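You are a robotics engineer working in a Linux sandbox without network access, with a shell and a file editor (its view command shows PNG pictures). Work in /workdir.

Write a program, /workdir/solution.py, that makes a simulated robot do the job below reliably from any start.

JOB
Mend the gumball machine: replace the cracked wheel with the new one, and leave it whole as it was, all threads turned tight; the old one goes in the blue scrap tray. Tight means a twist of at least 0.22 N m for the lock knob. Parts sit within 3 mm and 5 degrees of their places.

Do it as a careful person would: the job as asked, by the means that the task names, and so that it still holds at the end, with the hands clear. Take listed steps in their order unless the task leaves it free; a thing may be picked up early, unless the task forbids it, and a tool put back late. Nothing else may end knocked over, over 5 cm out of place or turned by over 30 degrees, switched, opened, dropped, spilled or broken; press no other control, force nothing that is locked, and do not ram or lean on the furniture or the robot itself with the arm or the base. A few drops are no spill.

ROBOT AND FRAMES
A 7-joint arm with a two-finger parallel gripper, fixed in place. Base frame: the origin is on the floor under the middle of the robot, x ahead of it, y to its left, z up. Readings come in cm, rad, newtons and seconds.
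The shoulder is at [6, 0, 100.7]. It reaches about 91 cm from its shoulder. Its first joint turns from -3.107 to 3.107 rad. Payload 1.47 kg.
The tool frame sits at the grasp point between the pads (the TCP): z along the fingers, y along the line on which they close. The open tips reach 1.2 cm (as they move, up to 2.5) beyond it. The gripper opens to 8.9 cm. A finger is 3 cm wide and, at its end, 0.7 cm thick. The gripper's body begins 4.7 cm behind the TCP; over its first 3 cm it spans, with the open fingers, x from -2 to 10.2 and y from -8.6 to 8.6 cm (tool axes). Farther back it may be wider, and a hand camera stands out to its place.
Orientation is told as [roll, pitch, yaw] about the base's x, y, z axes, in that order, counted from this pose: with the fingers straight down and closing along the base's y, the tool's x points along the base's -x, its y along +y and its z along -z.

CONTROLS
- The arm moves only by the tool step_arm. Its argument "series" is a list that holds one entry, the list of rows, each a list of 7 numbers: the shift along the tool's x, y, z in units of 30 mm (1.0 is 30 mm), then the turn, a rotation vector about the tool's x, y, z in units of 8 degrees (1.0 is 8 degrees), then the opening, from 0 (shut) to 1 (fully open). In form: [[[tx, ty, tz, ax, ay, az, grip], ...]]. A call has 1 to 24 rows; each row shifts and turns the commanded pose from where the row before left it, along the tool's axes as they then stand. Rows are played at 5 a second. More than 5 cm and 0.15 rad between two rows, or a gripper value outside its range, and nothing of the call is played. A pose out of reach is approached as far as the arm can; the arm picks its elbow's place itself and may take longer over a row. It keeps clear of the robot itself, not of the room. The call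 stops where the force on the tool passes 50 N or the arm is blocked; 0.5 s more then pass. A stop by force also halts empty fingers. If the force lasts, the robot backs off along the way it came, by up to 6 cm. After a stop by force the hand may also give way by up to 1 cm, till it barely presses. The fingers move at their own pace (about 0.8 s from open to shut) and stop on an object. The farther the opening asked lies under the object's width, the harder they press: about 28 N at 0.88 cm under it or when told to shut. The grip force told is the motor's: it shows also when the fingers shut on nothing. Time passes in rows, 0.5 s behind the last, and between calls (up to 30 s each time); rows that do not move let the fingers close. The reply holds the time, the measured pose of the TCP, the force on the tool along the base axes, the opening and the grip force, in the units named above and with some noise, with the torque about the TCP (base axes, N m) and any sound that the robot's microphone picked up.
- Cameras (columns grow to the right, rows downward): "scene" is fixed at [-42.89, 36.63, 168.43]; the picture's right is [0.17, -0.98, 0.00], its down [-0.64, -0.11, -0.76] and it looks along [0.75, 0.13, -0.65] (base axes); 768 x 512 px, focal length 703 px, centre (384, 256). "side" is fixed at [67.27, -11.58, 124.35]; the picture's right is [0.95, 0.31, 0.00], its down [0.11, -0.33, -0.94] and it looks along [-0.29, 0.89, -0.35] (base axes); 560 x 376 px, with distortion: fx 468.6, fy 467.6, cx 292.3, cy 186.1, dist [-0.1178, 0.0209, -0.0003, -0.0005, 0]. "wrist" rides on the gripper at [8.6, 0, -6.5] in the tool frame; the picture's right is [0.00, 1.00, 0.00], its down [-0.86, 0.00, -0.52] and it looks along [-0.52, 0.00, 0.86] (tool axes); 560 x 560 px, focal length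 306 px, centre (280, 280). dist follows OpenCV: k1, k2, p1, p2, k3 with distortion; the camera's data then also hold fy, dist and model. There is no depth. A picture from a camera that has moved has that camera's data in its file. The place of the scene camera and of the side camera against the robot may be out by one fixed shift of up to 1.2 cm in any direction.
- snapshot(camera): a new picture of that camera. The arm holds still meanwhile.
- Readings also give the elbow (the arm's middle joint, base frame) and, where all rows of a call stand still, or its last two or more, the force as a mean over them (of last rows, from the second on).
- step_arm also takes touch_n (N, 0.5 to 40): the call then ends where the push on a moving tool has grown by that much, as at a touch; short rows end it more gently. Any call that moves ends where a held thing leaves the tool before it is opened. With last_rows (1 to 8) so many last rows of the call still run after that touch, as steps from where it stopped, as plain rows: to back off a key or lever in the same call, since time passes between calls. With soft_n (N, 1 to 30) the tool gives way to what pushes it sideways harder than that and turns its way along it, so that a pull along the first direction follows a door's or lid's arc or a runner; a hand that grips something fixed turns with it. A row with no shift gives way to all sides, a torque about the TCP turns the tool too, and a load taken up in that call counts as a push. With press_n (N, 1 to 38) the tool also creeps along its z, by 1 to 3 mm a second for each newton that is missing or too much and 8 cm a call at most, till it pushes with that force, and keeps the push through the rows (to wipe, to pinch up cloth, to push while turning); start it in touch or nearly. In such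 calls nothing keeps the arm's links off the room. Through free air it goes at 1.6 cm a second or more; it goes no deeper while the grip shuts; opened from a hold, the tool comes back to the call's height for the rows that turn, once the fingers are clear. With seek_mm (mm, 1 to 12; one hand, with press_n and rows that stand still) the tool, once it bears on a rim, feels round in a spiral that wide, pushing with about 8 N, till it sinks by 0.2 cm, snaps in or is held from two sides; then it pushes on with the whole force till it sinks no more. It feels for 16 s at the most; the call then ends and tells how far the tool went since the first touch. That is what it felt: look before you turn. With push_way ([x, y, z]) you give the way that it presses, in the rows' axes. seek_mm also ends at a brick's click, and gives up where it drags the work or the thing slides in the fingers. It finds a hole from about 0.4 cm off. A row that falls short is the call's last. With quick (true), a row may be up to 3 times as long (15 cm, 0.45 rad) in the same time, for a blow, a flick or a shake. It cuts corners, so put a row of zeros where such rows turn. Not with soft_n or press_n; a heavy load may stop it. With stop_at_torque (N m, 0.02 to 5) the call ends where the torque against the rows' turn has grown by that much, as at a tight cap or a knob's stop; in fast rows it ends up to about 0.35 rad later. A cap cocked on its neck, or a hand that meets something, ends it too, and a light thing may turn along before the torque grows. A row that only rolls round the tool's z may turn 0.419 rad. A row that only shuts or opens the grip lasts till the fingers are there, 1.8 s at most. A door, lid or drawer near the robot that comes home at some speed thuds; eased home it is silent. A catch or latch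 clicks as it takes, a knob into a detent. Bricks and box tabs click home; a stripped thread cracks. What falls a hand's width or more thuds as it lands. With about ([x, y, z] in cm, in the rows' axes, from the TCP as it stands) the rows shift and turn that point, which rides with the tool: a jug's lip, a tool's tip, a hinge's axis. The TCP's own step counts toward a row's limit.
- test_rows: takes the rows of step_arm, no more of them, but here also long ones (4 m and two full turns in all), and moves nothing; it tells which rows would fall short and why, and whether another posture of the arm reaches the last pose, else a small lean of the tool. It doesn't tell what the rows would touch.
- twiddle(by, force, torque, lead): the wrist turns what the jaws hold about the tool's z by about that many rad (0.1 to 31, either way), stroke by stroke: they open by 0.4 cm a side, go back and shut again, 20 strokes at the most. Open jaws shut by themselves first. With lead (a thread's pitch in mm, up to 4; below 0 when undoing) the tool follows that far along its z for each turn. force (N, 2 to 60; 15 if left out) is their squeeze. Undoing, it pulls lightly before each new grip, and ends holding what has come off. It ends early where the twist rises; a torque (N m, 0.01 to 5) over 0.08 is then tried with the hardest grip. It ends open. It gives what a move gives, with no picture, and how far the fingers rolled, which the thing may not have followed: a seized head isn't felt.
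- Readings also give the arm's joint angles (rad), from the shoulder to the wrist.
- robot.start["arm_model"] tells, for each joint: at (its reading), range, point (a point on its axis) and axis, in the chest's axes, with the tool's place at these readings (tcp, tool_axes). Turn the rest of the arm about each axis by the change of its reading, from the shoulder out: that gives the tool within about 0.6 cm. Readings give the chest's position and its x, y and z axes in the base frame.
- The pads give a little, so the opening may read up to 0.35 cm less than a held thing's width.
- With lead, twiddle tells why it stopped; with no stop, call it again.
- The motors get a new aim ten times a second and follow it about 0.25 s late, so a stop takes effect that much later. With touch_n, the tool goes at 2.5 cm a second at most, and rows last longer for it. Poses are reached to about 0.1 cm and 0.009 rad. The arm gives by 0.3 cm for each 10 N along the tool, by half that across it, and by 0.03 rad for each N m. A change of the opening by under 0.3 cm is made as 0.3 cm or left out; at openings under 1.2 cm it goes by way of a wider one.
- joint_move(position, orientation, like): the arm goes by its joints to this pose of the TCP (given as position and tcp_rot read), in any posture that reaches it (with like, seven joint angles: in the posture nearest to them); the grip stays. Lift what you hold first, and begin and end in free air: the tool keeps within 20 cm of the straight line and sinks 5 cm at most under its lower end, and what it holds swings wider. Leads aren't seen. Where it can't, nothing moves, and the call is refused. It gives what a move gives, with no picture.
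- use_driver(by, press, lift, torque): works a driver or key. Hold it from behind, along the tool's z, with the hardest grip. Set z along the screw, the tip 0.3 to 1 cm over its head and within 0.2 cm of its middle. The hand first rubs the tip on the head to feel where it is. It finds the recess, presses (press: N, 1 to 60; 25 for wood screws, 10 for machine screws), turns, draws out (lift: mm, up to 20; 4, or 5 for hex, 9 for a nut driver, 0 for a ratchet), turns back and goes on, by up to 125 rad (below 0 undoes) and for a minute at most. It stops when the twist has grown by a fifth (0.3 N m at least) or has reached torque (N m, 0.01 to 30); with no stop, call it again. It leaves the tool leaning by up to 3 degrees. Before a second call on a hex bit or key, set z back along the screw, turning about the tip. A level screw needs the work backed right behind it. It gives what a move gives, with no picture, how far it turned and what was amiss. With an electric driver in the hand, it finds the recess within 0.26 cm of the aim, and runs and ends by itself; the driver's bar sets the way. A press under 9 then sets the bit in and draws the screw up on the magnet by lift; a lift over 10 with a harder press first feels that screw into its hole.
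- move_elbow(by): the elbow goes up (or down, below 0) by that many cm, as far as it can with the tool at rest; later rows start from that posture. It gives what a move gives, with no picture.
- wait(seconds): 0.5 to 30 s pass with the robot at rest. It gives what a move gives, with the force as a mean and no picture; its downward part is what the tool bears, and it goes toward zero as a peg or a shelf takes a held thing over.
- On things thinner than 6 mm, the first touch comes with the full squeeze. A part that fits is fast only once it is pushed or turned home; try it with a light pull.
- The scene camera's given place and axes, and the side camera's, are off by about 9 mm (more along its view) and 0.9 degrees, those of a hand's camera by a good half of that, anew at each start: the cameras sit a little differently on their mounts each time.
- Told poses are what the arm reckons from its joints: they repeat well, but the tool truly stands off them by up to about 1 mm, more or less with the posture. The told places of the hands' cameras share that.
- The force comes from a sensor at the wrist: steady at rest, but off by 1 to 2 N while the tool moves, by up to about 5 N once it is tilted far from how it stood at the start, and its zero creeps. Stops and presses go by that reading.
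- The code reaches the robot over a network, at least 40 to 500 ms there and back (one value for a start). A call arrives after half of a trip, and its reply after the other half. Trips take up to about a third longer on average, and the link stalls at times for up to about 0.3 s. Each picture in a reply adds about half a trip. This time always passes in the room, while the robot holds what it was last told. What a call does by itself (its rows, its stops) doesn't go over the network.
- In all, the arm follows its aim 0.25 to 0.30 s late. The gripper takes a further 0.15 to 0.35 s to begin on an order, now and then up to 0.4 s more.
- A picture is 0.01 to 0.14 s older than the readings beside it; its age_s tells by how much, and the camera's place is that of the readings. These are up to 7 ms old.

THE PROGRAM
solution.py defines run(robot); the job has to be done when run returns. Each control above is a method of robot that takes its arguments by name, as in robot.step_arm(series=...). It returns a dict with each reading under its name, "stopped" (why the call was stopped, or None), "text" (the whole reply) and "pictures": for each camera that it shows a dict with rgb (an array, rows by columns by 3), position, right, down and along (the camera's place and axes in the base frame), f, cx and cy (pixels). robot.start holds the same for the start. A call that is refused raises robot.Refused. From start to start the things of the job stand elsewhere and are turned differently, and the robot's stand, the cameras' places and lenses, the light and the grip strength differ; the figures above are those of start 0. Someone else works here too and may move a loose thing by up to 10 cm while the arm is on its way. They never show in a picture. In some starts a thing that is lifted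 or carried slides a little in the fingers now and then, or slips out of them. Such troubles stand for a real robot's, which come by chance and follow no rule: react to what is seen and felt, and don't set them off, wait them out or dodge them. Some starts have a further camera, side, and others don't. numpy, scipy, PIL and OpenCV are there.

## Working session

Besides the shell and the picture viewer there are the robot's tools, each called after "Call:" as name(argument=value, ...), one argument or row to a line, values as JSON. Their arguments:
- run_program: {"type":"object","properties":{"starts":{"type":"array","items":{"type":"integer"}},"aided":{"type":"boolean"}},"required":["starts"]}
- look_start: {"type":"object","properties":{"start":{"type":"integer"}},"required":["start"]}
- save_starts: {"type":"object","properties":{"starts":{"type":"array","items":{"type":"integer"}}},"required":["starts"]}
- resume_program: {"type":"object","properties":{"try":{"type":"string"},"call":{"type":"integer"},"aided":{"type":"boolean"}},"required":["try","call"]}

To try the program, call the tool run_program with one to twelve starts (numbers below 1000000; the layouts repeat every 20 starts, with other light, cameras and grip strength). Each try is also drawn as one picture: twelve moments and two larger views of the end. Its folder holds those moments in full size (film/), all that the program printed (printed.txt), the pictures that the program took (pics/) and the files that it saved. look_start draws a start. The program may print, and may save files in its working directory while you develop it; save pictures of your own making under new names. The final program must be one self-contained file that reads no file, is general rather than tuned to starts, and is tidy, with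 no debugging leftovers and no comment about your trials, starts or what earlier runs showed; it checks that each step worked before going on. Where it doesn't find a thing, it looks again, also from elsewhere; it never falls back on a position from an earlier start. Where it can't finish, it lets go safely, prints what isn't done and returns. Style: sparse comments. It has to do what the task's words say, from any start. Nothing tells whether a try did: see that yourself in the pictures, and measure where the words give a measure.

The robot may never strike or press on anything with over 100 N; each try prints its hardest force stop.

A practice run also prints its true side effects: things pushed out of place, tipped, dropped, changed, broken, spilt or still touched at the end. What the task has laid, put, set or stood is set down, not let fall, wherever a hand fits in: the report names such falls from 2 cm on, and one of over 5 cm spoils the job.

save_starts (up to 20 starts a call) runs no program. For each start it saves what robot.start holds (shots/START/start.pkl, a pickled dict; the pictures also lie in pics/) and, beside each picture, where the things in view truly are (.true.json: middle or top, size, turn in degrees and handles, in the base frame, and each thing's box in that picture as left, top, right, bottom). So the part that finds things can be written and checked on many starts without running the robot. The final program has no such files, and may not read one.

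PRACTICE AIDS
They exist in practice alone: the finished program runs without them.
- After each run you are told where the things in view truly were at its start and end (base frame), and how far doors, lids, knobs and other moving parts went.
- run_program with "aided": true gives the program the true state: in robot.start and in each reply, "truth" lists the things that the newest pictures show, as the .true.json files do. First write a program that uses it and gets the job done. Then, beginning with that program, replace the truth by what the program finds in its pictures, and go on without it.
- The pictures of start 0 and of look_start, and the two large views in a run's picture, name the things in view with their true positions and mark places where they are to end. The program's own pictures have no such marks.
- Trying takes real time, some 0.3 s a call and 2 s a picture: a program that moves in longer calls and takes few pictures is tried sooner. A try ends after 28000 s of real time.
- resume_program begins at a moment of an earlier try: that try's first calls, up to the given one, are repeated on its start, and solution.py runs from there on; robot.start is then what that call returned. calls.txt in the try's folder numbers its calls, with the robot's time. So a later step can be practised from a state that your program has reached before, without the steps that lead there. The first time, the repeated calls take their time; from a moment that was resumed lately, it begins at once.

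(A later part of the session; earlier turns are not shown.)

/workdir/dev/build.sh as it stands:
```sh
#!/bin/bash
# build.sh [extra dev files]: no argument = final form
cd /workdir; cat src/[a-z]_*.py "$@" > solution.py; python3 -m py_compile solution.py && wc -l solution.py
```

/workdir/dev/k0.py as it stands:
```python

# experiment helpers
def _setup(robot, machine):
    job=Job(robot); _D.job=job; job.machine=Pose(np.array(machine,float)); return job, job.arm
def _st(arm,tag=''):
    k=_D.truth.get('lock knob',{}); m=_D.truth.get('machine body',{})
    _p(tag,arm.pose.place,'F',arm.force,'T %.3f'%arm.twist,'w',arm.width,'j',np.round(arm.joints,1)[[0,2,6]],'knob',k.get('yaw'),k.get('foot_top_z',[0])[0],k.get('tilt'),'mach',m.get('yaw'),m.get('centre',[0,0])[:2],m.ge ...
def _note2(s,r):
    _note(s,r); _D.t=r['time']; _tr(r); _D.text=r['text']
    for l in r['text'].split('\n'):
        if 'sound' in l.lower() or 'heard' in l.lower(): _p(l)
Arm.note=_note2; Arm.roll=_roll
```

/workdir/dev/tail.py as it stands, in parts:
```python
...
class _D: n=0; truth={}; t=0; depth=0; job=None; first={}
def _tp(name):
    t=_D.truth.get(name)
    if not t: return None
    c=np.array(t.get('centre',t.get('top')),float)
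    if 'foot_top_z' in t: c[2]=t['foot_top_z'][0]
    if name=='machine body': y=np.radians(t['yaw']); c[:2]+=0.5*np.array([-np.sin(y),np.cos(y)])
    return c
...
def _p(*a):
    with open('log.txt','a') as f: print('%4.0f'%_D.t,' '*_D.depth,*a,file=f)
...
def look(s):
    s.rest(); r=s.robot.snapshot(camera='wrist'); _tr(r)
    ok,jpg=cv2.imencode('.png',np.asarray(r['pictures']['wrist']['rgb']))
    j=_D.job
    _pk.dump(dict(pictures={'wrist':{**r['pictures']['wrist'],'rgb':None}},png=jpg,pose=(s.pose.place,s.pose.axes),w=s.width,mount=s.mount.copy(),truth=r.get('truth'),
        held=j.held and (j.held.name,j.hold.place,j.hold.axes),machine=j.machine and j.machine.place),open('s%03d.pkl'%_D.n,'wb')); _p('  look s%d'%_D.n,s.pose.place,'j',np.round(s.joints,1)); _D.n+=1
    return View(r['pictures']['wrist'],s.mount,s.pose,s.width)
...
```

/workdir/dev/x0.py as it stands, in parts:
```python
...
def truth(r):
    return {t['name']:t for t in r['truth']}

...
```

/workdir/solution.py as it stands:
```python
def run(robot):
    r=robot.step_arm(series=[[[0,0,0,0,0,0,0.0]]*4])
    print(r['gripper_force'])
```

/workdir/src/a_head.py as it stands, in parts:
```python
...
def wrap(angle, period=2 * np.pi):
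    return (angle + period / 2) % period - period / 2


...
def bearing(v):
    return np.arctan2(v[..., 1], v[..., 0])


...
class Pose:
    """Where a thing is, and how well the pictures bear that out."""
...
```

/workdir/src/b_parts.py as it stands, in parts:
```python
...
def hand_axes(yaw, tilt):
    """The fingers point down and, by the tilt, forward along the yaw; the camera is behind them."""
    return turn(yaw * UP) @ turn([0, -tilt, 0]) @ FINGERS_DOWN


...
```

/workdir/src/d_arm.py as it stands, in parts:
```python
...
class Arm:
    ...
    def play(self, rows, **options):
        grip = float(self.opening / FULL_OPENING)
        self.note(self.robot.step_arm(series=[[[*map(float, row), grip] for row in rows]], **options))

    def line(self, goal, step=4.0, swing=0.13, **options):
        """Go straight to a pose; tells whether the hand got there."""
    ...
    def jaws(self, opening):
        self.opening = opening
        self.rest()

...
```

Call:
run_program(
  starts=[0,1,2,3,4,5,6,7,8,9,10,11],
)

```text
start 0: the program ran to its end; ended at 2 s after 1 calls; force stops 0; side effects: none; picture: runs/025_start0/film.png
truly, at the start (base frame, cm): new wheel middle [38.5, 60.1, 75.0], turned -144.0 degrees; baffle plate middle [49.5, 50.2, 81.5], turned -45.0 degrees; clear globe middle [49.5, 50.2, 85.9], turned -45.0 degrees; globe lid middle [49.5, 50.2, 91.3], turned -45.0 degrees; lock knob middle [49.5, 50.2, 93.4], turned -45.0 degrees; cracked wheel middle [49.5, 50.2, 79.6], turned -45.0 degrees; blue scrap tray top [28.8, 71.4, 74.4], turned -28.0 degrees; drawer lock key middle [44.9, 0.8, 82.8], turned to 0.0 degrees (shut 0.0, open 90.0); minus key middle [66.3, -4.3, 92.7], slid to -0.0 (shut 0.0, open 0.3);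 coin middle [53.7, -1.7, 82.1], turned 81.0 degrees; void key middle [65.1, -5.5, 92.7], slid to -0.0 (shut 0.0, open 0.3); coin middle [48.2, -3.6, 82.1], turned -58.0 degrees; number 0 key middle [62.5, -8.2, 92.7], slid to -0.0 (shut 0.0, open 0.3); escape key middle [67.6, -5.6, 93.1], slid to -0.0 (shut 0.0, open 0.3); coin middle [49.3, -4.3, 82.3], turned -117.0 degrees; refund key middle [66.4, -6.8, 93.1], slid to -0.0 (shut 0.0, open 0.3)
truly, at the end (base frame, cm): new wheel middle [38.5, 60.1, 75.0], turned -144.0 degrees; baffle plate middle [49.5, 50.2, 81.5], turned -45.0 degrees; clear globe middle [49.5, 50.2, 85.9], turned -45.0 degrees; globe lid middle [49.5, 50.2, 91.3], turned -45.0 degrees; lock knob middle [49.5, 50.2, 93.4], turned -45.0 degrees; cracked wheel middle [49.5, 50.2, 79.6], turned -45.0 degrees; blue scrap tray top [28.8, 71.4, 74.4], turned -28.0 degrees; drawer lock key middle [44.9, 0.8, 82.8], turned to 0.0 degrees (shut 0.0, open 90.0); minus key middle [66.3, -4.3, 92.7], slid to -0.0 (shut 0.0, open 0.3); coin middle [53.7, -1.7, 82.1], turned 81.0 degrees; void key middle [65.1, -5.5, 92.7], slid to -0.0 (shut 0.0, open 0.3); coin middle [48.2, -3.6, 82.1], turned -58.0 degrees; number 0 key middle [62.5, -8.2, 92.7], slid to -0.0 (shut 0.0, open 0.3); escape key middle [67.6, -5.6, 93.1], slid to -0.0 (shut 0.0, open 0.3); coin middle [49.3, -4.3, 82.3], turned -117.0 degrees; refund key middle [66.4, -6.8, 93.1], slid to -0.0 (shut 0.0, open 0.3)
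truly, parts that move: drawer lock key turns from 0 (shut) to 90 (open) degrees: 0 at the start, 0 to 0 on the way, 0 at the end; minus key slides from 0 (shut) to 3 (open) mm: -0 at the start, -0 to -0 on the way, -0 at the end; void key slides from 0 (shut) to 3 (open) mm: -0 at the start, -0 to -0 on the way, -0 at the end; number 0 key slides from 0 (shut) to 3 (open) mm: -0 at the start, -0 to -0 on the way, -0 at the end; escape key slides from 0 (shut) to 3 (open) mm: -0 at the start, -0 to -0 on the way, -0 at the end; refund key slides from 0 (shut) to 3 (open) mm: -0 at the start, -0 to -0 on the way, -0 at the end
22.1

start 1: the program ran to its end; ended at 3 s after 1 calls; force stops 0; side effects: none; picture: runs/025_start1/film.png
truly, at the start (base frame, cm): new wheel middle [46.5, 51.1, 75.0], turned 172.0 degrees; baffle plate middle [53.0, 39.6, 81.5], turned -45.0 degrees; clear globe middle [53.0, 39.6, 85.9], turned -45.0 degrees; globe lid middle [53.0, 39.6, 91.3], turned -45.0 degrees; lock knob middle [53.0, 39.6, 93.4], turned -45.0 degrees; cracked wheel middle [53.0, 39.6, 79.6], turned -45.0 degrees; blue scrap tray top [29.9, 62.1, 74.4], turned -33.0 degrees; machine body middle [52.6, 39.2, 83.7], turned -45.0 degrees
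truly, at the end (base frame, cm): new wheel middle [46.5, 51.1, 75.0], turned 172.0 degrees; baffle plate middle [53.0, 39.6, 81.5], turned -45.0 degrees; clear globe middle [53.0, 39.6, 85.9], turned -45.0 degrees; globe lid middle [53.0, 39.6, 91.3], turned -45.0 degrees; lock knob middle [53.0, 39.6, 93.4], turned -45.0 degrees; cracked wheel middle [53.0, 39.6, 79.6], turned -45.0 degrees; blue scrap tray top [29.9, 62.1, 74.4], turned -33.0 degrees; machine body middle [52.6, 39.2, 83.7], turned -45.0 degrees
22.8

start 2: the program ran to its end; ended at 3 s after 1 calls; force stops 0; side effects: none; picture: runs/025_start2/film.png
truly, at the start (base frame, cm): new wheel middle [30.4, 49.9, 75.0], turned 117.0 degrees; baffle plate middle [38.9, 39.6, 81.5], turned -45.0 degrees; clear globe middle [38.9, 39.6, 85.9], turned -45.0 degrees; globe lid middle [38.9, 39.6, 91.3], turned -45.0 degrees; lock knob middle [38.9, 39.6, 93.4], turned -45.0 degrees; cracked wheel middle [38.9, 39.6, 79.6], turned -45.0 degrees; blue scrap tray top [17.0, 61.8, 74.4], turned -19.0 degrees; machine body middle [38.5, 39.2, 83.7], turned -45.0 degrees
truly, at the end (base frame, cm): new wheel middle [30.4, 49.9, 75.0], turned 117.0 degrees; baffle plate middle [38.9, 39.6, 81.5], turned -45.0 degrees; clear globe middle [38.9, 39.6, 85.9], turned -45.0 degrees; globe lid middle [38.9, 39.6, 91.3], turned -45.0 degrees; lock knob middle [38.9, 39.6, 93.4], turned -45.0 degrees; cracked wheel middle [38.9, 39.6, 79.6], turned -45.0 degrees; blue scrap tray top [17.0, 61.8, 74.4], turned -19.0 degrees; machine body middle [38.5, 39.2, 83.7], turned -45.0 degrees
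20.3

start 3: the program ran to its end; ended at 3 s after 1 calls; force stops 0; side effects: none; picture: runs/025_start3/film.png
truly, at the start (base frame, cm): new wheel middle [26.0, 42.6, 75.0], turned 10.0 degrees; baffle plate middle [42.4, 36.1, 81.5], turned -45.0 degrees; clear globe middle [42.4, 36.1, 85.9], turned -45.0 degrees; globe lid middle [42.4, 36.1, 91.3], turned -45.0 degrees; lock knob middle [42.4, 36.1, 93.4], turned -45.0 degrees; cracked wheel middle [42.4, 36.1, 79.6], turned -45.0 degrees; blue scrap tray top [29.3, 59.3, 74.4], turned -39.0 degrees; machine body middle [42.0, 35.7, 83.7], turned -45.0 degrees; blue scrap tray middle [29.3, 59.3, 75.1], turned -39.0 degrees
truly, at the end (base frame, cm): new wheel middle [26.0, 42.6, 75.0], turned 10.0 degrees; baffle plate middle [42.4, 36.1, 81.5], turned -45.0 degrees; clear globe middle [42.4, 36.1, 85.9], turned -45.0 degrees; globe lid middle [42.4, 36.1, 91.3], turned -45.0 degrees; lock knob middle [42.4, 36.1, 93.4], turned -45.0 degrees; cracked wheel middle [42.4, 36.1, 79.6], turned -45.0 degrees; blue scrap tray top [29.3, 59.3, 74.4], turned -39.0 degrees; machine body middle [42.0, 35.7, 83.7], turned -45.0 degrees; blue scrap tray middle [29.3, 59.3, 75.1], turned -39.0 degrees
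22.5

start 4: the program ran to its end; ended at 3 s after 1 calls; force stops 0; side effects: none; picture: runs/025_start4/film.png
truly, at the start (base frame, cm): new wheel middle [40.0, 61.2, 75.0], turned 146.0 degrees; baffle plate middle [49.5, 50.2, 81.5], turned -45.0 degrees; clear globe middle [49.5, 50.2, 85.9], turned -45.0 degrees; globe lid middle [49.5, 50.2, 91.3], turned -45.0 degrees; lock knob middle [49.5, 50.2, 93.4], turned -45.0 degrees; cracked wheel middle [49.5, 50.2, 79.6], turned -45.0 degrees; blue scrap tray top [31.1, 75.9, 74.4], turned -20.0 degrees
truly, at the end (base frame, cm): new wheel middle [40.0, 61.2, 75.0], turned 146.0 degrees; baffle plate middle [49.5, 50.2, 81.5], turned -45.0 degrees; clear globe middle [49.5, 50.2, 85.9], turned -45.0 degrees; globe lid middle [49.5, 50.2, 91.3], turned -45.0 degrees; lock knob middle [49.5, 50.2, 93.4], turned -45.0 degrees; cracked wheel middle [49.5, 50.2, 79.6], turned -45.0 degrees; blue scrap tray top [31.1, 75.9, 74.4], turned -20.0 degrees
19.8

start 5: the program ran to its end; ended at 3 s after 1 calls; force stops 0; side effects: none; picture: runs/025_start5/film.png
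truly, at the start (base frame, cm): new wheel middle [36.2, 36.0, 75.0], turned -44.0 degrees; baffle plate middle [49.5, 29.0, 81.5], turned -45.0 degrees; clear globe middle [49.5, 29.0, 85.9], turned -45.0 degrees; globe lid middle [49.5, 29.0, 91.3], turned -45.0 degrees; lock knob middle [49.5, 29.0, 93.4], turned -45.0 degrees; cracked wheel middle [49.5, 29.0, 79.6], turned -45.0 degrees; blue scrap tray top [33.4, 52.8, 74.4], turned -20.0 degrees; blue scrap tray middle [33.4, 52.8, 75.1], turned -20.0 degrees
truly, at the end (base frame, cm): new wheel middle [36.2, 36.0, 75.0], turned -44.0 degrees; baffle plate middle [49.5, 29.0, 81.5], turned -45.0 degrees; clear globe middle [49.5, 29.0, 85.9], turned -45.0 degrees; globe lid middle [49.5, 29.0, 91.3], turned -45.0 degrees; lock knob middle [49.5, 29.0, 93.4], turned -45.0 degrees; cracked wheel middle [49.5, 29.0, 79.6], turned -45.0 degrees; blue scrap tray top [33.4, 52.8, 74.4], turned -20.0 degrees; blue scrap tray middle [33.4, 52.8, 75.1], turned -20.0 degrees
17.9

start 6: the program ran to its end; ended at 3 s after 1 calls; force stops 0; side effects: none; picture: runs/025_start6/film.png
truly, at the start (base frame, cm): new wheel middle [25.4, 56.8, 75.0], turned -77.0 degrees; baffle plate middle [35.3, 43.1, 81.5], turned -45.0 degrees; clear globe middle [35.3, 43.1, 85.9], turned -45.0 degrees; globe lid middle [35.3, 43.1, 91.3], turned -45.0 degrees; lock knob middle [35.3, 43.1, 93.4], turned -45.0 degrees; cracked wheel middle [35.3, 43.1, 79.6], turned -45.0 degrees; blue scrap tray top [8.7, 63.5, 74.4], turned -44.0 degrees; machine body middle [35.0, 42.8, 83.7], turned -45.0 degrees
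truly, at the end (base frame, cm): new wheel middle [25.4, 56.8, 75.0], turned -77.0 degrees; baffle plate middle [35.3, 43.1, 81.5], turned -45.0 degrees; clear globe middle [35.3, 43.1, 85.9], turned -45.0 degrees; globe lid middle [35.3, 43.1, 91.3], turned -45.0 degrees; lock knob middle [35.3, 43.1, 93.4], turned -45.0 degrees; cracked wheel middle [35.3, 43.1, 79.6], turned -45.0 degrees; blue scrap tray top [8.7, 63.5, 74.4], turned -44.0 degrees; machine body middle [35.0, 42.8, 83.7], turned -45.0 degrees
20.9

start 7: the program ran to its end; ended at 3 s after 1 calls; force stops 0; side effects: none; picture: runs/025_start7/film.png
truly, at the start (base frame, cm): new wheel middle [34.7, 52.2, 75.0], turned 113.0 degrees; baffle plate middle [42.4, 43.1, 81.5], turned -45.0 degrees; clear globe middle [42.4, 43.1, 85.9], turned -45.0 degrees; globe lid middle [42.4, 43.1, 91.3], turned -45.0 degrees; lock knob middle [42.4, 43.1, 93.4], turned -45.0 degrees; cracked wheel middle [42.4, 43.1, 79.6], turned -45.0 degrees; blue scrap tray top [26.0, 67.1, 74.4], turned -10.0 degrees; drawer lock key middle [37.8, -6.3, 82.8], turned to 0.0 degrees (shut 0.0, open 90.0)
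truly, at the end (base frame, cm): new wheel middle [34.7, 52.2, 75.0], turned 113.0 degrees; baffle plate middle [42.4, 43.1, 81.5], turned -45.0 degrees; clear globe middle [42.4, 43.1, 85.9], turned -45.0 degrees; globe lid middle [42.4, 43.1, 91.3], turned -45.0 degrees; lock knob middle [42.4, 43.1, 93.4], turned -45.0 degrees; cracked wheel middle [42.4, 43.1, 79.6], turned -45.0 degrees; blue scrap tray top [26.0, 67.1, 74.4], turned -10.0 degrees; drawer lock key middle [37.8, -6.3, 82.8], turned to 0.0 degrees (shut 0.0, open 90.0)
truly, parts that move: drawer lock key turns from 0 (shut) to 90 (open) degrees: 0 at the start, 0 to 0 on the way, 0 at the end
22.7

start 8: the program ran to its end; ended at 2 s after 1 calls; force stops 0; side effects: none; picture: runs/025_start8/film.png
truly, at the start (base frame, cm): new wheel middle [46.4, 42.3, 75.0], turned -47.0 degrees; baffle plate middle [49.5, 29.0, 81.5], turned -45.0 degrees; clear globe middle [49.5, 29.0, 85.9], turned -45.0 degrees; globe lid middle [49.5, 29.0, 91.3], turned -45.0 degrees; lock knob middle [49.5, 29.0, 93.4], turned -45.0 degrees; cracked wheel middle [49.5, 29.0, 79.6], turned -45.0 degrees; blue scrap tray top [33.1, 53.0, 74.4], turned -22.0 degrees; drawer lock key middle [44.9, -20.4, 82.8], turned to 0.0 degrees (shut 0.0, open 90.0)
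truly, at the end (base frame, cm): new wheel middle [46.4, 42.3, 75.0], turned -47.0 degrees; baffle plate middle [49.5, 29.0, 81.5], turned -45.0 degrees; clear globe middle [49.5, 29.0, 85.9], turned -45.0 degrees; globe lid middle [49.5, 29.0, 91.3], turned -45.0 degrees; lock knob middle [49.5, 29.0, 93.4], turned -45.0 degrees; cracked wheel middle [49.5, 29.0, 79.6], turned -45.0 degrees; blue scrap tray top [33.1, 53.0, 74.4], turned -22.0 degrees; drawer lock key middle [44.9, -20.4, 82.8], turned to 0.0 degrees (shut 0.0, open 90.0)
truly, parts that move: drawer lock key turns from 0 (shut) to 90 (open) degrees: 0 at the start, 0 to 0 on the way, 0 at the end
18.0

start 9: the program ran to its end; ended at 3 s after 1 calls; force stops 0; side effects: none; picture: runs/025_start9/film.png
truly, at the start (base frame, cm): new wheel middle [35.2, 58.6, 75.0], turned -72.0 degrees; baffle plate middle [46.0, 46.7, 81.5], turned -45.0 degrees; clear globe middle [46.0, 46.7, 85.9], turned -45.0 degrees; globe lid middle [46.0, 46.7, 91.3], turned -45.0 degrees; lock knob middle [46.0, 46.7, 93.4], turned -45.0 degrees; cracked wheel middle [46.0, 46.7, 79.6], turned -45.0 degrees; blue scrap tray top [19.5, 66.5, 74.4], turned -48.0 degrees; machine body middle [45.6, 46.3, 83.7], turned -45.0 degrees
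truly, at the end (base frame, cm): new wheel middle [35.2, 58.6, 75.0], turned -72.0 degrees; baffle plate middle [46.0, 46.7, 81.5], turned -45.0 degrees; clear globe middle [46.0, 46.7, 85.9], turned -45.0 degrees; globe lid middle [46.0, 46.7, 91.3], turned -45.0 degrees; lock knob middle [46.0, 46.7, 93.4], turned -45.0 degrees; cracked wheel middle [46.0, 46.7, 79.6], turned -45.0 degrees; blue scrap tray top [19.5, 66.5, 74.4], turned -48.0 degrees; machine body middle [45.6, 46.3, 83.7], turned -45.0 degrees
14.0

start 10: the program ran to its end; ended at 2 s after 1 calls; force stops 0; side effects: none; picture: runs/025_start10/film.png
truly, at the start (base frame, cm): new wheel middle [36.3, 62.8, 75.0], turned -57.0 degrees; baffle plate middle [46.0, 53.7, 81.5], turned -45.0 degrees; clear globe middle [46.0, 53.7, 85.9], turned -45.0 degrees; globe lid middle [46.0, 53.7, 91.3], turned -45.0 degrees; lock knob middle [46.0, 53.7, 93.4], turned -45.0 degrees; cracked wheel middle [46.0, 53.7, 79.6], turned -45.0 degrees; blue scrap tray top [29.6, 77.8, 74.4], turned -52.0 degrees; machine body middle [45.6, 53.4, 83.7], turned -45.0 degrees
truly, at the end (base frame, cm): new wheel middle [36.3, 62.8, 75.0], turned -57.0 degrees; baffle plate middle [46.0, 53.7, 81.5], turned -45.0 degrees; clear globe middle [46.0, 53.7, 85.9], turned -45.0 degrees; globe lid middle [46.0, 53.7, 91.3], turned -45.0 degrees; lock knob middle [46.0, 53.7, 93.4], turned -45.0 degrees; cracked wheel middle [46.0, 53.7, 79.6], turned -45.0 degrees; blue scrap tray top [29.6, 77.8, 74.4], turned -52.0 degrees; machine body middle [45.6, 53.4, 83.7], turned -45.0 degrees
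22.3

start 11: the program ran to its end; ended at 2 s after 1 calls; force stops 0; side effects: none; picture: runs/025_start11/film.png
truly, at the start (base frame, cm): new wheel middle [18.7, 43.1, 75.0], turned -180.0 degrees; baffle plate middle [38.9, 32.5, 81.5], turned -45.0 degrees; clear globe middle [38.9, 32.5, 85.9], turned -45.0 degrees; globe lid middle [38.9, 32.5, 91.3], turned -45.0 degrees; lock knob middle [38.9, 32.5, 93.4], turned -45.0 degrees; cracked wheel middle [38.9, 32.5, 79.6], turned -45.0 degrees; blue scrap tray top [26.7, 54.4, 74.4], turned -48.0 degrees; minus key middle [55.7, -22.0, 92.7], slid to -0.0 (shut 0.0, open 0.3); void key middle [54.5, -23.2, 92.7], slid to -0.0 (shut 0.0, open 0.3); escape key middle [57.0, -23.3, 93.1], slid to -0.0 (shut 0.0, open 0.3); refund key middle [55.8, -24.5, 93.1], slid to -0.0 (shut 0.0, open 0.3)
truly, at the end (base frame, cm): new wheel middle [18.7, 43.1, 75.0], turned -180.0 degrees; baffle plate middle [38.9, 32.5, 81.5], turned -45.0 degrees; clear globe middle [38.9, 32.5, 85.9], turned -45.0 degrees; globe lid middle [38.9, 32.5, 91.3], turned -45.0 degrees; lock knob middle [38.9, 32.5, 93.4], turned -45.0 degrees; cracked wheel middle [38.9, 32.5, 79.6], turned -45.0 degrees; blue scrap tray top [26.7, 54.4, 74.4], turned -48.0 degrees; minus key middle [55.7, -22.0, 92.7], slid to -0.0 (shut 0.0, open 0.3); void key middle [54.5, -23.2, 92.7], slid to -0.0 (shut 0.0, open 0.3); escape key middle [57.0, -23.3, 93.1], slid to -0.0 (shut 0.0, open 0.3); refund key middle [55.8, -24.5, 93.1], slid to -0.0 (shut 0.0, open 0.3)
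truly, parts that move: minus key slides from 0 (shut) to 3 (open) mm: -0 at the start, -0 to -0 on the way, -0 at the end; void key slides from 0 (shut) to 3 (open) mm: -0 at the start, -0 to -0 on the way, -0 at the end; escape key slides from 0 (shut) to 3 (open) mm: -0 at the start, -0 to -0 on the way, -0 at the end; refund key slides from 0 (shut) to 3 (open) mm: -0 at the start, -0 to -0 on the way, -0 at the end
17.3
```

```bash
cd /workdir && cat >> dev/k0.py <<'E'
def _note3(s,r):
    _note2(s,r); _D.g=r['gripper_force']
Arm.note=_note3
def _st(arm,tag=''):
    k=_D.truth.get('lock knob',{}); m=_D.truth.get('machine body',{})
    _p(tag,arm.pose.place,'F',arm.force,'T %.2f'%arm.twist,'w',arm.width,_D.g,'k',k.get('yaw'),'m',m.get('yaw'),m.get('tilt') or '',(arm.stopped or '')[:70])
def _over(robot,deep=0.0):
    job=Job(robot); _D.job=job; arm=job.arm
    c=_tp('lock knob'); job.machine=Pose(c-18.4*UP)
    yaw=bearing(c-SHOULDER)-1.6
    hand=Pose(c+7*UP,hand_axes(yaw,0))
    arm.use("joint_move", position=hand.place.tolist(),orientation=Rotation.from_matrix(hand.axes @ FINGERS_DOWN).as_euler("xyz").tolist(),like=[float(bearing(c - SHOULDER)), 0.0, 0.0, 1.6, 0.0, 1.6, -1.5])
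    arm.opening=4.0; arm.line(hand); arm.look(); arm.line(Pose(c+(2.8-deep)*UP,hand.axes),1.0); _st(arm,'over')
    return job,arm
def rollrows(arm,angle,swing,rest=0,**o):
    n=int(np.ceil(abs(angle)/swing-1e-6))
    arm.play([(0,0,0,0,0,np.degrees(angle)/8/n)]*n+[(0,)*6]*rest,**o); arm.aim=arm.pose
E
cat > dev/k3.py <<'E'
def run(robot):
    job,arm=_over(robot,0.3)
    for tq in (0.3,0.3,0.4,0.4):
        arm.use('twiddle',by=3,force=20,lead=1,torque=tq); _st(arm,'twiddle %s'%tq)
    home=arm.pose.place.copy(); arm.opening=4.0
    for k in range(5):
        arm.jaws(4.0); rollrows(arm,-1.0+0.11*k-arm.joints[6],0.4); arm.line(Pose(home,arm.aim.axes)); 
        arm.jaws(0.0); _st(arm,'shut')
        for i in range(5):
            rollrows(arm,0.06,0.08,3); _st(arm,' slow')
    arm.jaws(4.0); arm.line(Pose(home,arm.aim.axes)); arm.jaws(0.0); _st(arm,'shut')
    for i in range(12):
        rollrows(arm,-0.08,0.08,3); _st(arm,'undo')
E
sed -i "s/^_wrap(Arm,'use'.*$//" dev/tail.py; dev/build.sh dev/tail.py dev/k0.py dev/k3.py
```

```text
1325 solution.py
```

Call:
run_program(
  starts=[9],
  aided=true,
)

```text
start 9: the program ran to its end; ended at 184 s after 69 calls; force stops 0; side effects: gm knob is still touched; picture: runs/026_start9/film.png
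truly, at the start (base frame, cm): new wheel middle [35.2, 58.6, 75.0], turned -72.0 degrees; baffle plate middle [46.0, 46.7, 81.5], turned -45.0 degrees; clear globe middle [46.0, 46.7, 85.9], turned -45.0 degrees; globe lid middle [46.0, 46.7, 91.3], turned -45.0 degrees; lock knob middle [46.0, 46.7, 93.4], turned -45.0 degrees; cracked wheel middle [46.0, 46.7, 79.6], turned -45.0 degrees; blue scrap tray top [19.5, 66.5, 74.4], turned -48.0 degrees; machine body middle [45.6, 46.3, 83.7], turned -45.0 degrees
truly, at the end (base frame, cm): new wheel middle [35.2, 58.6, 75.0], turned -72.0 degrees; baffle plate middle [46.0, 46.7, 81.5], turned -45.0 degrees; clear globe middle [46.0, 46.7, 85.9], turned -45.0 degrees; globe lid middle [46.0, 46.7, 91.3], turned -45.0 degrees; lock knob middle [46.0, 46.7, 93.4], turned -81.0 degrees; cracked wheel middle [46.0, 46.7, 79.6], turned -45.0 degrees; blue scrap tray top [19.5, 66.5, 74.4], turned -48.0 degrees; machine body middle [45.6, 46.3, 83.7], turned -45.0 degrees; gumball machine leaflet middle [61.4, 75.6, 87.3], turned -35.0 degrees; blue scrap tray middle [19.5, 66.5, 75.1], turned -48.0 degrees
```

```bash
cd /workdir && cat runs/026_start9/log.txt | cut -c1-170
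```

```text
   5    look s0 [46.03 46.71 99.48] j [ 0.9  0.5 -0.   1.3  0.   1.4 -1.6]
   7  over [46.06 46.72 95.01] F [0.1 0.1 0.2] T 0.00 w 3.99 0.2 k -45.0 m -45.0  
  27  twiddle 0.3 [45.89 46.71 94.93] F [0.1 0.2 0. ] T 0.00 w 4.03 0.1 k -71.0 m -45.0  the twist at the wrist rose to the torque asked for
  45  twiddle 0.3 [45.89 46.7  94.85] F [0.1 0.1 0. ] T 0.00 w 4.03 0.1 k -74.0 m -45.0  
  72  twiddle 0.4 [45.89 46.7  94.85] F [0.  0.  0.1] T 0.00 w 3.97 0.0 k -75.0 m -45.0  
  97  twiddle 0.4 [45.9  46.72 94.73] F [0.2 0.1 0.2] T 0.00 w 3.99 0.1 k -76.0 m -45.0  
 103  shut [45.9  46.75 94.75] F [-1.7 -0.7  0.3] T 0.01 w 2.69 21.2 k -76.0 m -45.0  
 105   slow [45.9  46.71 94.75] F [-0.1 -0.2  0.3] T 0.07 w 2.69 21.5 k -76.0 m -45.0  
 106   slow [45.9  46.71 94.75] F [0.6 0.3 0.2] T 0.06 w 2.69 21.0 k -76.0 m -45.0  
 108   slow [45.9  46.72 94.75] F [-0.1 -0.1  0.3] T 0.11 w 2.65 21.4 k -76.0 m -45.0  
 109   slow [45.9  46.71 94.74] F [0.  0.  0.3] T 0.15 w 2.65 20.9 k -76.0 m -45.0  
 111   slow [45.9  46.72 94.74] F [0.2 0.1 0.3] T 0.12 w 2.65 20.9 k -76.0 m -45.0  
 116  shut [45.93 46.67 94.75] F [-2.3 -1.4  0.8] T 0.01 w 2.69 21.0 k -76.0 m -45.0  
 117   slow [45.91 46.72 94.75] F [-0.3  1.3  2.1] T 0.11 w 2.69 20.6 k -77.0 m -45.0  
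 119   slow [45.92 46.67 94.74] F [-0.7  0.2  2.9] T 0.10 w 2.69 21.2 k -77.0 m -45.0  
 120   slow [45.91 46.7  94.73] F [-1.9 -1.8  0.9] T 0.09 w 2.69 20.7 k -77.0 m -45.0  
 122   slow [45.91 46.71 94.73] F [-0.1  0.3  0.3] T 0.08 w 2.65 20.7 k -77.0 m -45.0  
 123   slow [45.9  46.71 94.73] F [0.4 0.5 0. ] T 0.11 w 2.65 20.9 k -77.0 m -45.0  
 128  shut [45.88 46.72 94.67] F [0.5 0.3 0.4] T 0.00 w 2.69 20.8 k -77.0 m -45.0  
 130   slow [45.88 46.72 94.67] F [-0.2 -0.7  0.7] T 0.09 w 2.69 20.5 k -77.0 m -45.0  
 131   slow [45.87 46.74 94.66] F [0.5 0.1 0.1] T 0.08 w 2.65 21.1 k -77.0 m -45.0  
 133   slow [45.87 46.74 94.66] F [0.1 0.3 0.2] T 0.13 w 2.65 20.9 k -77.0 m -45.0  
 134   slow [45.87 46.75 94.66] F [0.6 0.6 0.1] T 0.09 w 2.65 20.3 k -77.0 m -45.0  
 136   slow [45.87 46.73 94.66] F [ 0.  -0.7  0.1] T 0.07 w 2.65 21.0 k -77.0 m -45.0  
 141  shut [45.87 46.72 94.77] F [0.3 0.2 0.2] T -0.03 w 2.65 21.1 k -77.0 m -45.0  
 142   slow [45.87 46.73 94.77] F [0.6 0.4 0.1] T 0.10 w 2.65 21.3 k -77.0 m -45.0  
 144   slow [45.87 46.73 94.76] F [0.5 0.6 0.1] T 0.10 w 2.65 21.1 k -77.0 m -45.0  
 145   slow [45.87 46.72 94.76] F [-0.1 -0.4  0.3] T 0.12 w 2.65 21.0 k -77.0 m -45.0  
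 147   slow [45.87 46.72 94.76] F [0.1 0.4 0.1] T 0.12 w 2.65 20.9 k -77.0 m -45.0  
 148   slow [45.86 46.71 94.76] F [-0.2 -0.1  0.1] T 0.17 w 2.65 21.0 k -78.0 m -45.0  
 154  shut [45.88 46.68 94.65] F [-1.4 -0.2  0.6] T 0.00 w 2.65 20.5 k -78.0 m -45.0  
 155   slow [45.88 46.7  94.65] F [-1.7 -1.8  0.5] T 0.08 w 2.65 21.2 k -78.0 m -45.0  
 156   slow [45.88 46.71 94.65] F [-0.3  0.4  0.3] T 0.10 w 2.65 21.1 k -80.0 m -45.0  
 158   slow [45.88 46.7  94.66] F [-0.3  0.   0.4] T 0.10 w 2.65 21.3 k -80.0 m -45.0  
 160   slow [45.88 46.71 94.67] F [0.  0.2 0.5] T 0.10 w 2.65 21.7 k -80.0 m -45.0  
 161   slow [45.88 46.72 94.67] F [0.5 0.6 0.1] T 0.10 w 2.65 20.9 k -83.0 m -45.0  
 166  shut [45.9  46.75 94.78] F [-2.6  0.2  0.4] T 0.01 w 2.65 20.7 k -83.0 m -45.0  
 167  undo [45.9  46.82 94.75] F [-2.5  1.8  0.2] T -0.19 w 2.65 20.4 k -83.0 m -45.0  
 169  undo [45.89 46.78 94.75] F [-2.6  1.9  0.3] T -0.11 w 2.65 20.8 k -83.0 m -45.0  
 170  undo [45.88 46.81 94.75] F [-2.1  2.1  0.5] T -0.13 w 2.65 21.1 k -82.0 m -45.0  
 172  undo [45.89 46.74 94.76] F [-3.8  0.   0.7] T -0.15 w 2.65 21.1 k -82.0 m -45.0  
 173  undo [45.89 46.77 94.75] F [-2.8  1.1  0.4] T -0.14 w 2.69 21.0 k -82.0 m -45.0  
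 175  undo [45.89 46.77 94.75] F [-3.5  0.5  0.3] T -0.17 w 2.69 20.5 k -82.0 m -45.0  
 176  undo [45.89 46.77 94.75] F [-2.8  0.2  0.1] T -0.09 w 2.69 21.1 k -82.0 m -45.0  
 178  undo [45.89 46.76 94.75] F [-3.8 -0.6  0.3] T -0.08 w 2.65 21.2 k -81.0 m -45.0  
 179  undo [45.9  46.72 94.75] F [-3.5 -0.1  0.3] T -0.10 w 2.65 20.8 k -81.0 m -45.0  
 181  undo [45.92 46.69 94.76] F [-0.3 -0.6  0.3] T -0.09 w 2.65 21.1 k -81.0 m -45.0  
 182  undo [45.88 46.76 94.76] F [-0.6  1.8  0.3] T -0.10 w 2.65 21.4 k -81.0 m -45.0  
 184  undo [45.93 46.7  94.75] F [-2.7 -1.5  1.1] T -0.16 w 2.65 20.6 k -81.0 m -45.0  
```

```bash
cd /workdir && head -8 runs/026_start9/calls.txt && cat > dev/k4.py <<'E'
def run(robot):
    job,arm=_setup(robot,[45.89,46.71,74]); arm.opening=4.0
    def go(hold,j):
        arm.jaws(4.0); rollrows(arm,j-arm.joints[6],0.4); arm.line(Pose(np.array([45.89,46.71,92.4+hold]),hand_axes(Pose(arm.pose.place,arm.pose.axes@FINGERS_DOWN).yaw,0)),0.5); arm.jaws(0.0)
    def reset():
        for _ in range(5):
            y=wrap(np.radians(_D.truth['lock knob']['yaw']+50))
            if y>-0.15: break
            go(2.9,0.5); rollrows(arm,y,0.1)
        _st(arm,'reset')
    for hold,swing,angle in ((2.9,0.07,1.6),(2.9,0.2,2.0),(2.9,0.41,2.0),(3.4,0.1,2.0),(2.4,0.1,2.0),(1.95,0.1,2.0)):
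        for k in range(2):
            go(hold,-2.0)
            for i in range(2):
                rollrows(arm,angle,swing); _st(arm,' %s %s'%(hold,swing))
        reset()
E
dev/build.sh dev/tail.py dev/k0.py dev/k4.py
```

```text
1 2.0 s joint_move
2 3.5 s step_arm
3 4.6 s step_arm
4 4.8 s snapshot
5 6.7 s step_arm
6 27.4 s twiddle
7 44.9 s twiddle
8 71.5 s twiddle
1328 solution.py
```

Call:
resume_program(
  try="026_start9",
  call=5,
  aided=true,
)

```text
start 9: the program ran to its end; ended at 398 s after 222 calls; force stops 0; side effects: gm knob is still touched; picture: runs/027_start9/film.png
truly, at the start (base frame, cm): new wheel middle [35.2, 58.6, 75.0], turned -72.0 degrees; baffle plate middle [46.0, 46.7, 81.5], turned -45.0 degrees; clear globe middle [46.0, 46.7, 85.9], turned -45.0 degrees; globe lid middle [46.0, 46.7, 91.3], turned -45.0 degrees; lock knob middle [46.0, 46.7, 93.4], turned -45.0 degrees; cracked wheel middle [46.0, 46.7, 79.6], turned -45.0 degrees; blue scrap tray top [19.5, 66.5, 74.4], turned -48.0 degrees; machine body middle [45.6, 46.3, 83.7], turned -45.0 degrees
truly, at the end (base frame, cm): new wheel middle [35.2, 58.6, 75.0], turned -72.0 degrees; baffle plate middle [46.0, 46.6, 81.5], turned -46.0 degrees; clear globe middle [46.0, 46.6, 85.9], turned -46.0 degrees; globe lid middle [46.0, 46.6, 91.3], turned -46.0 degrees; lock knob middle [46.0, 46.6, 93.4], turned -108.0 degrees; cracked wheel middle [46.0, 46.6, 79.6], turned -46.0 degrees; blue scrap tray top [19.5, 66.5, 74.4], turned -48.0 degrees; machine body middle [45.6, 46.3, 83.7], turned -46.0 degrees; gumball machine leaflet middle [61.4, 75.6, 87.3], turned -35.0 degrees; blue scrap tray middle [19.5, 66.5, 75.1], turned -48.0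 degrees
```

```bash
cd /workdir && cat runs/027_start9/log.txt | cut -c1-170
```

```text
  17   2.9 0.07 [45.88 46.73 95.26] F [ 0.5 -0.4  0.2] T 0.15 w 2.69 20.5 k -71.0 m -45.0  
  22   2.9 0.07 [45.79 46.77 95.24] F [-0.1  0.3  0.1] T 0.17 w 2.69 21.1 k -72.0 m -45.0  
  34   2.9 0.07 [45.88 46.71 95.22] F [0.4 0.  0.1] T 0.15 w 2.69 21.1 k -73.0 m -45.0  
  39   2.9 0.07 [45.77 46.77 95.22] F [0.  2.7 0. ] T 0.14 w 2.69 21.0 k -74.0 m -45.0  
  74  reset [45.89 46.74 95.28] F [-0.1  0.7  0.1] T -0.19 w 2.69 20.7 k -72.0 m -45.0  
  82   2.9 0.2 [45.87 46.7  95.29] F [-0.6 -0.5  0.3] T 0.10 w 2.65 20.8 k -73.0 m -45.0  
  85   2.9 0.2 [45.89 46.74 95.31] F [1.5 2.4 0.2] T 0.17 w 2.69 20.8 k -73.0 m -45.0  
  95   2.9 0.2 [45.89 46.71 95.25] F [-0.6 -0.6  0.4] T 0.20 w 2.65 20.4 k -74.0 m -45.0  
  98   2.9 0.2 [45.91 46.62 95.28] F [-0.7 -2.4  0.4] T 0.09 w 2.69 20.4 k -74.0 m -45.0  
 133  reset [45.91 46.75 95.3 ] F [-0.2  0.5  0.3] T -0.17 w 2.69 20.5 k -73.0 m -45.0  
 140   2.9 0.41 [45.93 46.72 95.36] F [-0.3 -0.4  0.4] T 0.10 w 2.65 20.7 k -75.0 m -46.0  
 142   2.9 0.41 [45.88 46.75 95.36] F [-0.2 -0.1  0.1] T 0.21 w 2.69 21.3 k -75.0 m -46.0  
 151   2.9 0.41 [45.92 46.73 95.26] F [0.6 0.6 0.2] T 0.17 w 2.65 20.8 k -76.0 m -46.0  
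 153   2.9 0.41 [45.9  46.69 95.24] F [-0.6 -0.7  0.3] T 0.16 w 2.69 20.7 k -76.0 m -46.0  
 189  reset [45.87 46.68 95.32] F [-0.1 -3.2  0.3] T -0.18 w 2.65 21.5 k -74.0 m -46.0  
 200   3.4 0.1 [45.91 46.71 95.74] F [ 0.1 -0.1  0.4] T 0.04 w 2.69 20.7 k -75.0 m -46.0  
 205   3.4 0.1 [45.89 46.71 95.73] F [ 0.  -0.1  0.4] T 0.18 w 2.69 21.0 k -76.0 m -46.0  
 216   3.4 0.1 [45.87 46.69 95.76] F [-0.4 -0.4  0.5] T 0.13 w 2.65 21.0 k -76.0 m -46.0  
 221   3.4 0.1 [45.88 46.71 95.74] F [0.  0.3 0.3] T 0.13 w 2.69 20.6 k -77.0 m -46.0  
 256  reset [45.89 46.68 95.32] F [-0.5  2.6  0.3] T -0.22 w 2.65 20.7 k -75.0 m -46.0  
 267   2.4 0.1 [45.92 46.73 94.82] F [0.2 0.  0.3] T 0.08 w 2.65 20.9 k -76.0 m -46.0  
 272   2.4 0.1 [45.89 46.7  94.79] F [-2.5 -2.   0.7] T 0.19 w 2.69 20.7 k -77.0 m -46.0  
 283   2.4 0.1 [45.91 46.73 94.82] F [-0.7 -1.1  0.6] T 0.13 w 2.65 20.6 k -77.0 m -46.0  
 288   2.4 0.1 [45.89 46.72 94.81] F [-2.5 -1.4  0.6] T 0.19 w 2.69 21.1 k -78.0 m -46.0  
 322  reset [45.88 46.71 95.28] F [0.  0.  0.2] T -0.19 w 2.65 20.9 k -76.0 m -46.0  
 333   1.95 0.1 [45.87 46.69 94.34] F [ 0.  -0.1  0.3] T 0.15 w 2.69 20.6 k -92.0 m -46.0  
 338   1.95 0.1 [45.87 46.68 94.35] F [2.5 0.2 0.3] T 0.15 w 2.65 21.1 k -99.0 m -46.0  
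 350   1.95 0.1 [45.88 46.69 94.32] F [-0.4 -0.2  0.3] T 0.19 w 2.65 20.8 k -107.0 m -46.0  
 354   1.95 0.1 [45.87 46.72 94.33] F [-1.6 -0.9  0.3] T 0.09 w 2.65 21.2 k -110.0 m -46.0  
 398  reset [45.89 46.74 95.34] F [-0.8 -2.2  0.3] T -0.04 w 2.69 21.2 k -108.0 m -46.0  
```

```bash
cd /workdir && cat > dev/k5.py <<'E'
def run(robot):
    job,arm=_setup(robot,[0,0,74]); arm.opening=4.0
    c=np.array([45.89,46.71]) if arm.pose.place[1]<50 else np.array([45.96,53.77])
    def go(hold,j):
        arm.jaws(4.0); rollrows(arm,j-arm.joints[6],0.4); arm.line(Pose(np.r_[c,92.4+hold],hand_axes(Pose(arm.pose.place,arm.pose.axes@FINGERS_DOWN).yaw,0)),0.5); arm.jaws(0.0)
    go(1.9,-0.5); rollrows(arm,-0.3,0.1)
    for k in range(3):
        if k: go(1.9,-1.0+0.2*k)
        out=[]
        for i in range(14):
            rollrows(arm,0.07,0.08,4); out.append('%d:%.2f'%(-45-_D.truth['lock knob']['yaw'],arm.twist))
        _p(*out); _st(arm); _p('lid',_D.truth['globe lid']['yaw'])
    for hold,swing,angle in ((1.9,0.1,2.0),(1.7,0.1,2.0),(1.9,0.3,2.0)):
        go(hold,-2.0)
        for i in range(2):
            rollrows(arm,angle,swing); _st(arm,' %s %s'%(hold,swing))
    go(1.9,0.5); out=[]
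    for i in range(20):
        rollrows(arm,-0.07,0.08,4); out.append('%d:%.2f'%(-45-_D.truth['lock knob']['yaw'],arm.twist))
    _p(*out); _st(arm)
E
dev/build.sh dev/tail.py dev/k0.py dev/k5.py
```

```text
1332 solution.py
```

Call:
resume_program(
  try="026_start9",
  call=5,
  aided=true,
)

```text
start 9: the program ran to its end; ended at 182 s after 97 calls; force stops 0; side effects: gm knob is still touched; picture: runs/028_start9/film.png
truly, at the start (base frame, cm): new wheel middle [35.2, 58.6, 75.0], turned -72.0 degrees; baffle plate middle [46.0, 46.7, 81.5], turned -45.0 degrees; clear globe middle [46.0, 46.7, 85.9], turned -45.0 degrees; globe lid middle [46.0, 46.7, 91.3], turned -45.0 degrees; lock knob middle [46.0, 46.7, 93.4], turned -45.0 degrees; cracked wheel middle [46.0, 46.7, 79.6], turned -45.0 degrees; blue scrap tray top [19.5, 66.5, 74.4], turned -48.0 degrees; machine body middle [45.6, 46.3, 83.7], turned -45.0 degrees
truly, at the end (base frame, cm): new wheel middle [35.2, 58.6, 75.0], turned -72.0 degrees; baffle plate middle [46.0, 46.7, 81.5], turned -46.0 degrees; clear globe middle [46.0, 46.7, 85.9], turned -46.0 degrees; globe lid middle [46.0, 46.7, 91.3], turned -46.0 degrees; lock knob middle [46.0, 46.7, 93.4], turned -105.0 degrees; cracked wheel middle [46.0, 46.7, 79.6], turned -46.0 degrees; blue scrap tray top [19.5, 66.5, 74.4], turned -48.0 degrees; machine body middle [45.6, 46.3, 83.7], turned -46.0 degrees; gumball machine leaflet middle [61.4, 75.6, 87.3], turned -35.0 degrees; blue scrap tray middle [19.5, 66.5, 75.1], turned -48.0 degrees
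```

Call:
resume_program(
  try="022_start10",
  call=26,
  aided=true,
)

```text
start 10: the program ran to its end; ended at 201 s after 97 calls; force stops 0; side effects: gm knob is still touched; picture: runs/029_start10/film.png
truly, at the start (base frame, cm): new wheel middle [36.3, 62.8, 75.0], turned -57.0 degrees; baffle plate middle [46.0, 53.7, 81.5], turned -45.0 degrees; clear globe middle [46.0, 53.7, 85.9], turned -45.0 degrees; globe lid middle [46.0, 53.7, 91.3], turned -45.0 degrees; lock knob middle [46.0, 53.7, 93.4], turned -45.0 degrees; cracked wheel middle [46.0, 53.7, 79.6], turned -45.0 degrees; blue scrap tray top [29.6, 77.8, 74.4], turned -52.0 degrees; machine body middle [45.6, 53.4, 83.7], turned -45.0 degrees
truly, at the end (base frame, cm): new wheel middle [36.3, 62.8, 75.0], turned -57.0 degrees; baffle plate middle [45.1, 53.5, 82.3], turned -109.0 degrees; clear globe middle [44.7, 53.0, 86.6], turned -109.0 degrees; globe lid middle [44.2, 52.4, 92.0], turned -109.0 degrees; lock knob middle [44.0, 52.2, 94.0], turned 153.0 degrees; cracked wheel middle [45.3, 53.7, 80.4], turned -109.0 degrees; blue scrap tray top [29.6, 77.8, 74.4], turned -52.0 degrees; machine body middle [44.4, 53.4, 84.4], turned -109.0 degrees; blue scrap tray middle [29.6, 77.8, 75.1], turned -52.0 degrees; gumball machine leaflet middle [64.5, 86.3, 87.3], turned -58.0 degrees
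```

```bash
cd /workdir && cat runs/028_start9/log.txt runs/029_start10/log.txt | cut -c1-250
```

```text
  38  -13:0.04 -9:0.03 -6:0.08 -4:0.12 -1:0.15 1:0.13 5:0.09 9:0.07 13:0.07 16:0.14 19:0.17 21:0.17 22:0.13 23:0.12
  38   [45.88 46.77 94.28] F [-1.4  2.8  0. ] T 0.12 w 2.65 21.0 k -68.0 m -45.0  
  38  lid -45.0
  67  23:0.10 25:0.15 27:0.18 29:0.14 32:0.13 36:0.10 39:0.18 39:0.12 39:0.07 39:0.07 40:0.08 40:0.10 40:0.09 41:0.08
  67   [45.91 46.77 94.29] F [0.  0.1 0.1] T 0.08 w 2.65 20.5 k -86.0 m -45.0  
  67  lid -45.0
  97  41:0.15 41:0.14 41:0.12 44:0.11 45:0.18 45:0.20 45:0.08 46:0.15 46:0.20 46:0.08 46:0.01 46:0.07 46:0.10 47:0.16
  97   [45.81 46.72 94.32] F [0.  0.1 0.1] T 0.16 w 2.65 20.8 k -92.0 m -45.0  
  97  lid -45.0
 107   1.9 0.1 [45.87 46.72 94.27] F [ 0.2 -0.1  0.3] T 0.18 w 2.65 21.3 k -99.0 m -45.0  
 112   1.9 0.1 [45.9  46.71 94.25] F [0.8 0.  0.1] T 0.05 w 2.65 21.1 k -104.0 m -46.0  
 124   1.7 0.1 [45.89 46.74 94.01] F [0.6 0.  0.1] T 0.26 w 2.65 20.9 k -106.0 m -46.0  
 128   1.7 0.1 [45.91 46.73 94.02] F [0.  1.  0.1] T 0.13 w 2.65 20.8 k -112.0 m -46.0  
 138   1.9 0.3 [45.91 46.73 94.21] F [-1.3  1.4  0.2] T 0.15 w 2.65 21.0 k -112.0 m -46.0  
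 140   1.9 0.3 [45.92 46.66 94.22] F [-0.3 -0.1  0.3] T 0.15 w 2.65 21.0 k -114.0 m -46.0  
 182  68:-0.09 66:-0.07 65:-0.12 65:-0.13 65:-0.10 65:-0.10 65:-0.09 65:-0.15 64:-0.16 64:-0.10 64:-0.07 62:-0.15 62:-0.15 62:-0.13 61:-0.07 60:-0.05 60:-0.14 60:-0.06 60:-0.10 60:-0.08
 182   [45.89 46.74 94.27] F [-0.6  0.1  0.7] T -0.08 w 2.65 21.3 k -105.0 m -46.0  
  64  -13:0.04 -9:0.04 -5:0.05 -1:0.08 3:0.12 7:0.12 10:0.11 15:0.06 18:0.12 18:0.07 20:0.14 24:0.18 27:0.22 29:0.21
  64   [45.97 53.76 94.26] F [ 2.4 -1.9  0.4] T 0.21 w 2.61 27.8 k -74.0 m -45.0  
  64  lid -45.0
  92  30:0.15 32:0.16 35:0.21 37:0.20 37:0.19 38:0.18 41:0.13 45:0.04 46:0.30 47:0.12 51:0.15 55:0.16 59:0.15 61:0.28
  92   [46.01 53.79 94.28] F [-0.2 -0.6  0.6] T 0.28 w 2.65 27.7 k -106.0 m -45.0  
  92  lid -45.0
 121  61:0.31 61:0.24 61:0.13 61:0.16 61:0.12 61:0.09 62:0.18 63:0.21 63:0.22 64:0.21 67:0.17 71:0.12 73:0.29 73:0.18
 121   [45.97 53.75 94.35] F [-0.5 -1.1  0.7] T 0.18 w 2.65 27.8 k -118.0 m -45.0  
 121  lid -46.0
 131   1.9 0.1 [45.99 53.74 94.29] F [ 0.3 -0.3  0.3] T 0.24 w 2.65 27.8 k -126.0 m -46.0  
 136   1.9 0.1 [45.98 53.65 94.26] F [-0.4 -0.1  0.1] T 0.24 w 2.65 27.9 k -136.0 m -46.0  
 147   1.7 0.1 [45.98 53.76 94.01] F [ 2.8 -1.1  0.2] T 0.26 w 2.69 28.3 k -136.0 m -46.0  
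 152   1.7 0.1 [46.05 53.75 93.99] F [3.4 2.2 0.1] T 0.26 w 2.65 27.6 k -142.0 m -52.0  
 160   1.9 0.3 [46.2  53.57 94.26] F [ 4.  -1.   0.4] T 0.12 w 2.65 28.1 k -149.0 m -58.0  
 162   1.9 0.3 [45.56 53.93 94.25] F [-6.1 -0.6  0.9] T 0.18 w 2.65 27.9 k 166.0 m -96.0  
 201  -208:-0.07 -208:-0.08 -208:-0.04 -207:-0.03 -206:-0.04 -205:-0.03 -205:-0.03 -204:-0.03 -203:-0.01 -203:-0.01 -202:-0.01 -201:0.00 -201:0.01 -200:-0.01 -200:0.00 -199:0.00 -199:0.00 -198:-0.01 -198:-0.03 -198:-0.03
 201   [46.01 54.14 94.88] F [2.8 4.4 0.8] T -0.03 w 0.0 17.3 k 153.0 m -109.0 8 
```

```bash
cd /workdir && cat > dev/k6.py <<'E'
def run(robot):
    job,arm=_setup(robot,[0,0,74]); arm.opening=4.0
    c=np.array([45.89,46.71]) if arm.pose.place[1]<50 else np.array([45.96,53.77])
    def go(hold,j):
        arm.jaws(4.0); rollrows(arm,j-arm.joints[6],0.4); arm.line(Pose(np.r_[c,92.4+hold],hand_axes(Pose(arm.pose.place,arm.pose.axes@FINGERS_DOWN).yaw,0)),0.5); arm.jaws(0.0)
    go(2.9,-0.5); rollrows(arm,-0.3,0.1)
    for k in range(4):
        if k: go(2.9,-1.0+0.2*k)
        out=[]
        for i in range(22):
            rollrows(arm,0.05,0.08); out.append('%d:%.0f'%(-45-_D.truth['lock knob']['yaw'],100*arm.twist))
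        _p(*out); _st(arm)
    go(2.9,0.5); out=[]
    for i in range(30):
        rollrows(arm,-0.05,0.08); out.append('%d:%.0f'%(-45-_D.truth['lock knob']['yaw'],100*arm.twist))
    _p(*out); _st(arm)
E
dev/build.sh dev/tail.py dev/k0.py dev/k6.py
```

```text
1328 solution.py
```

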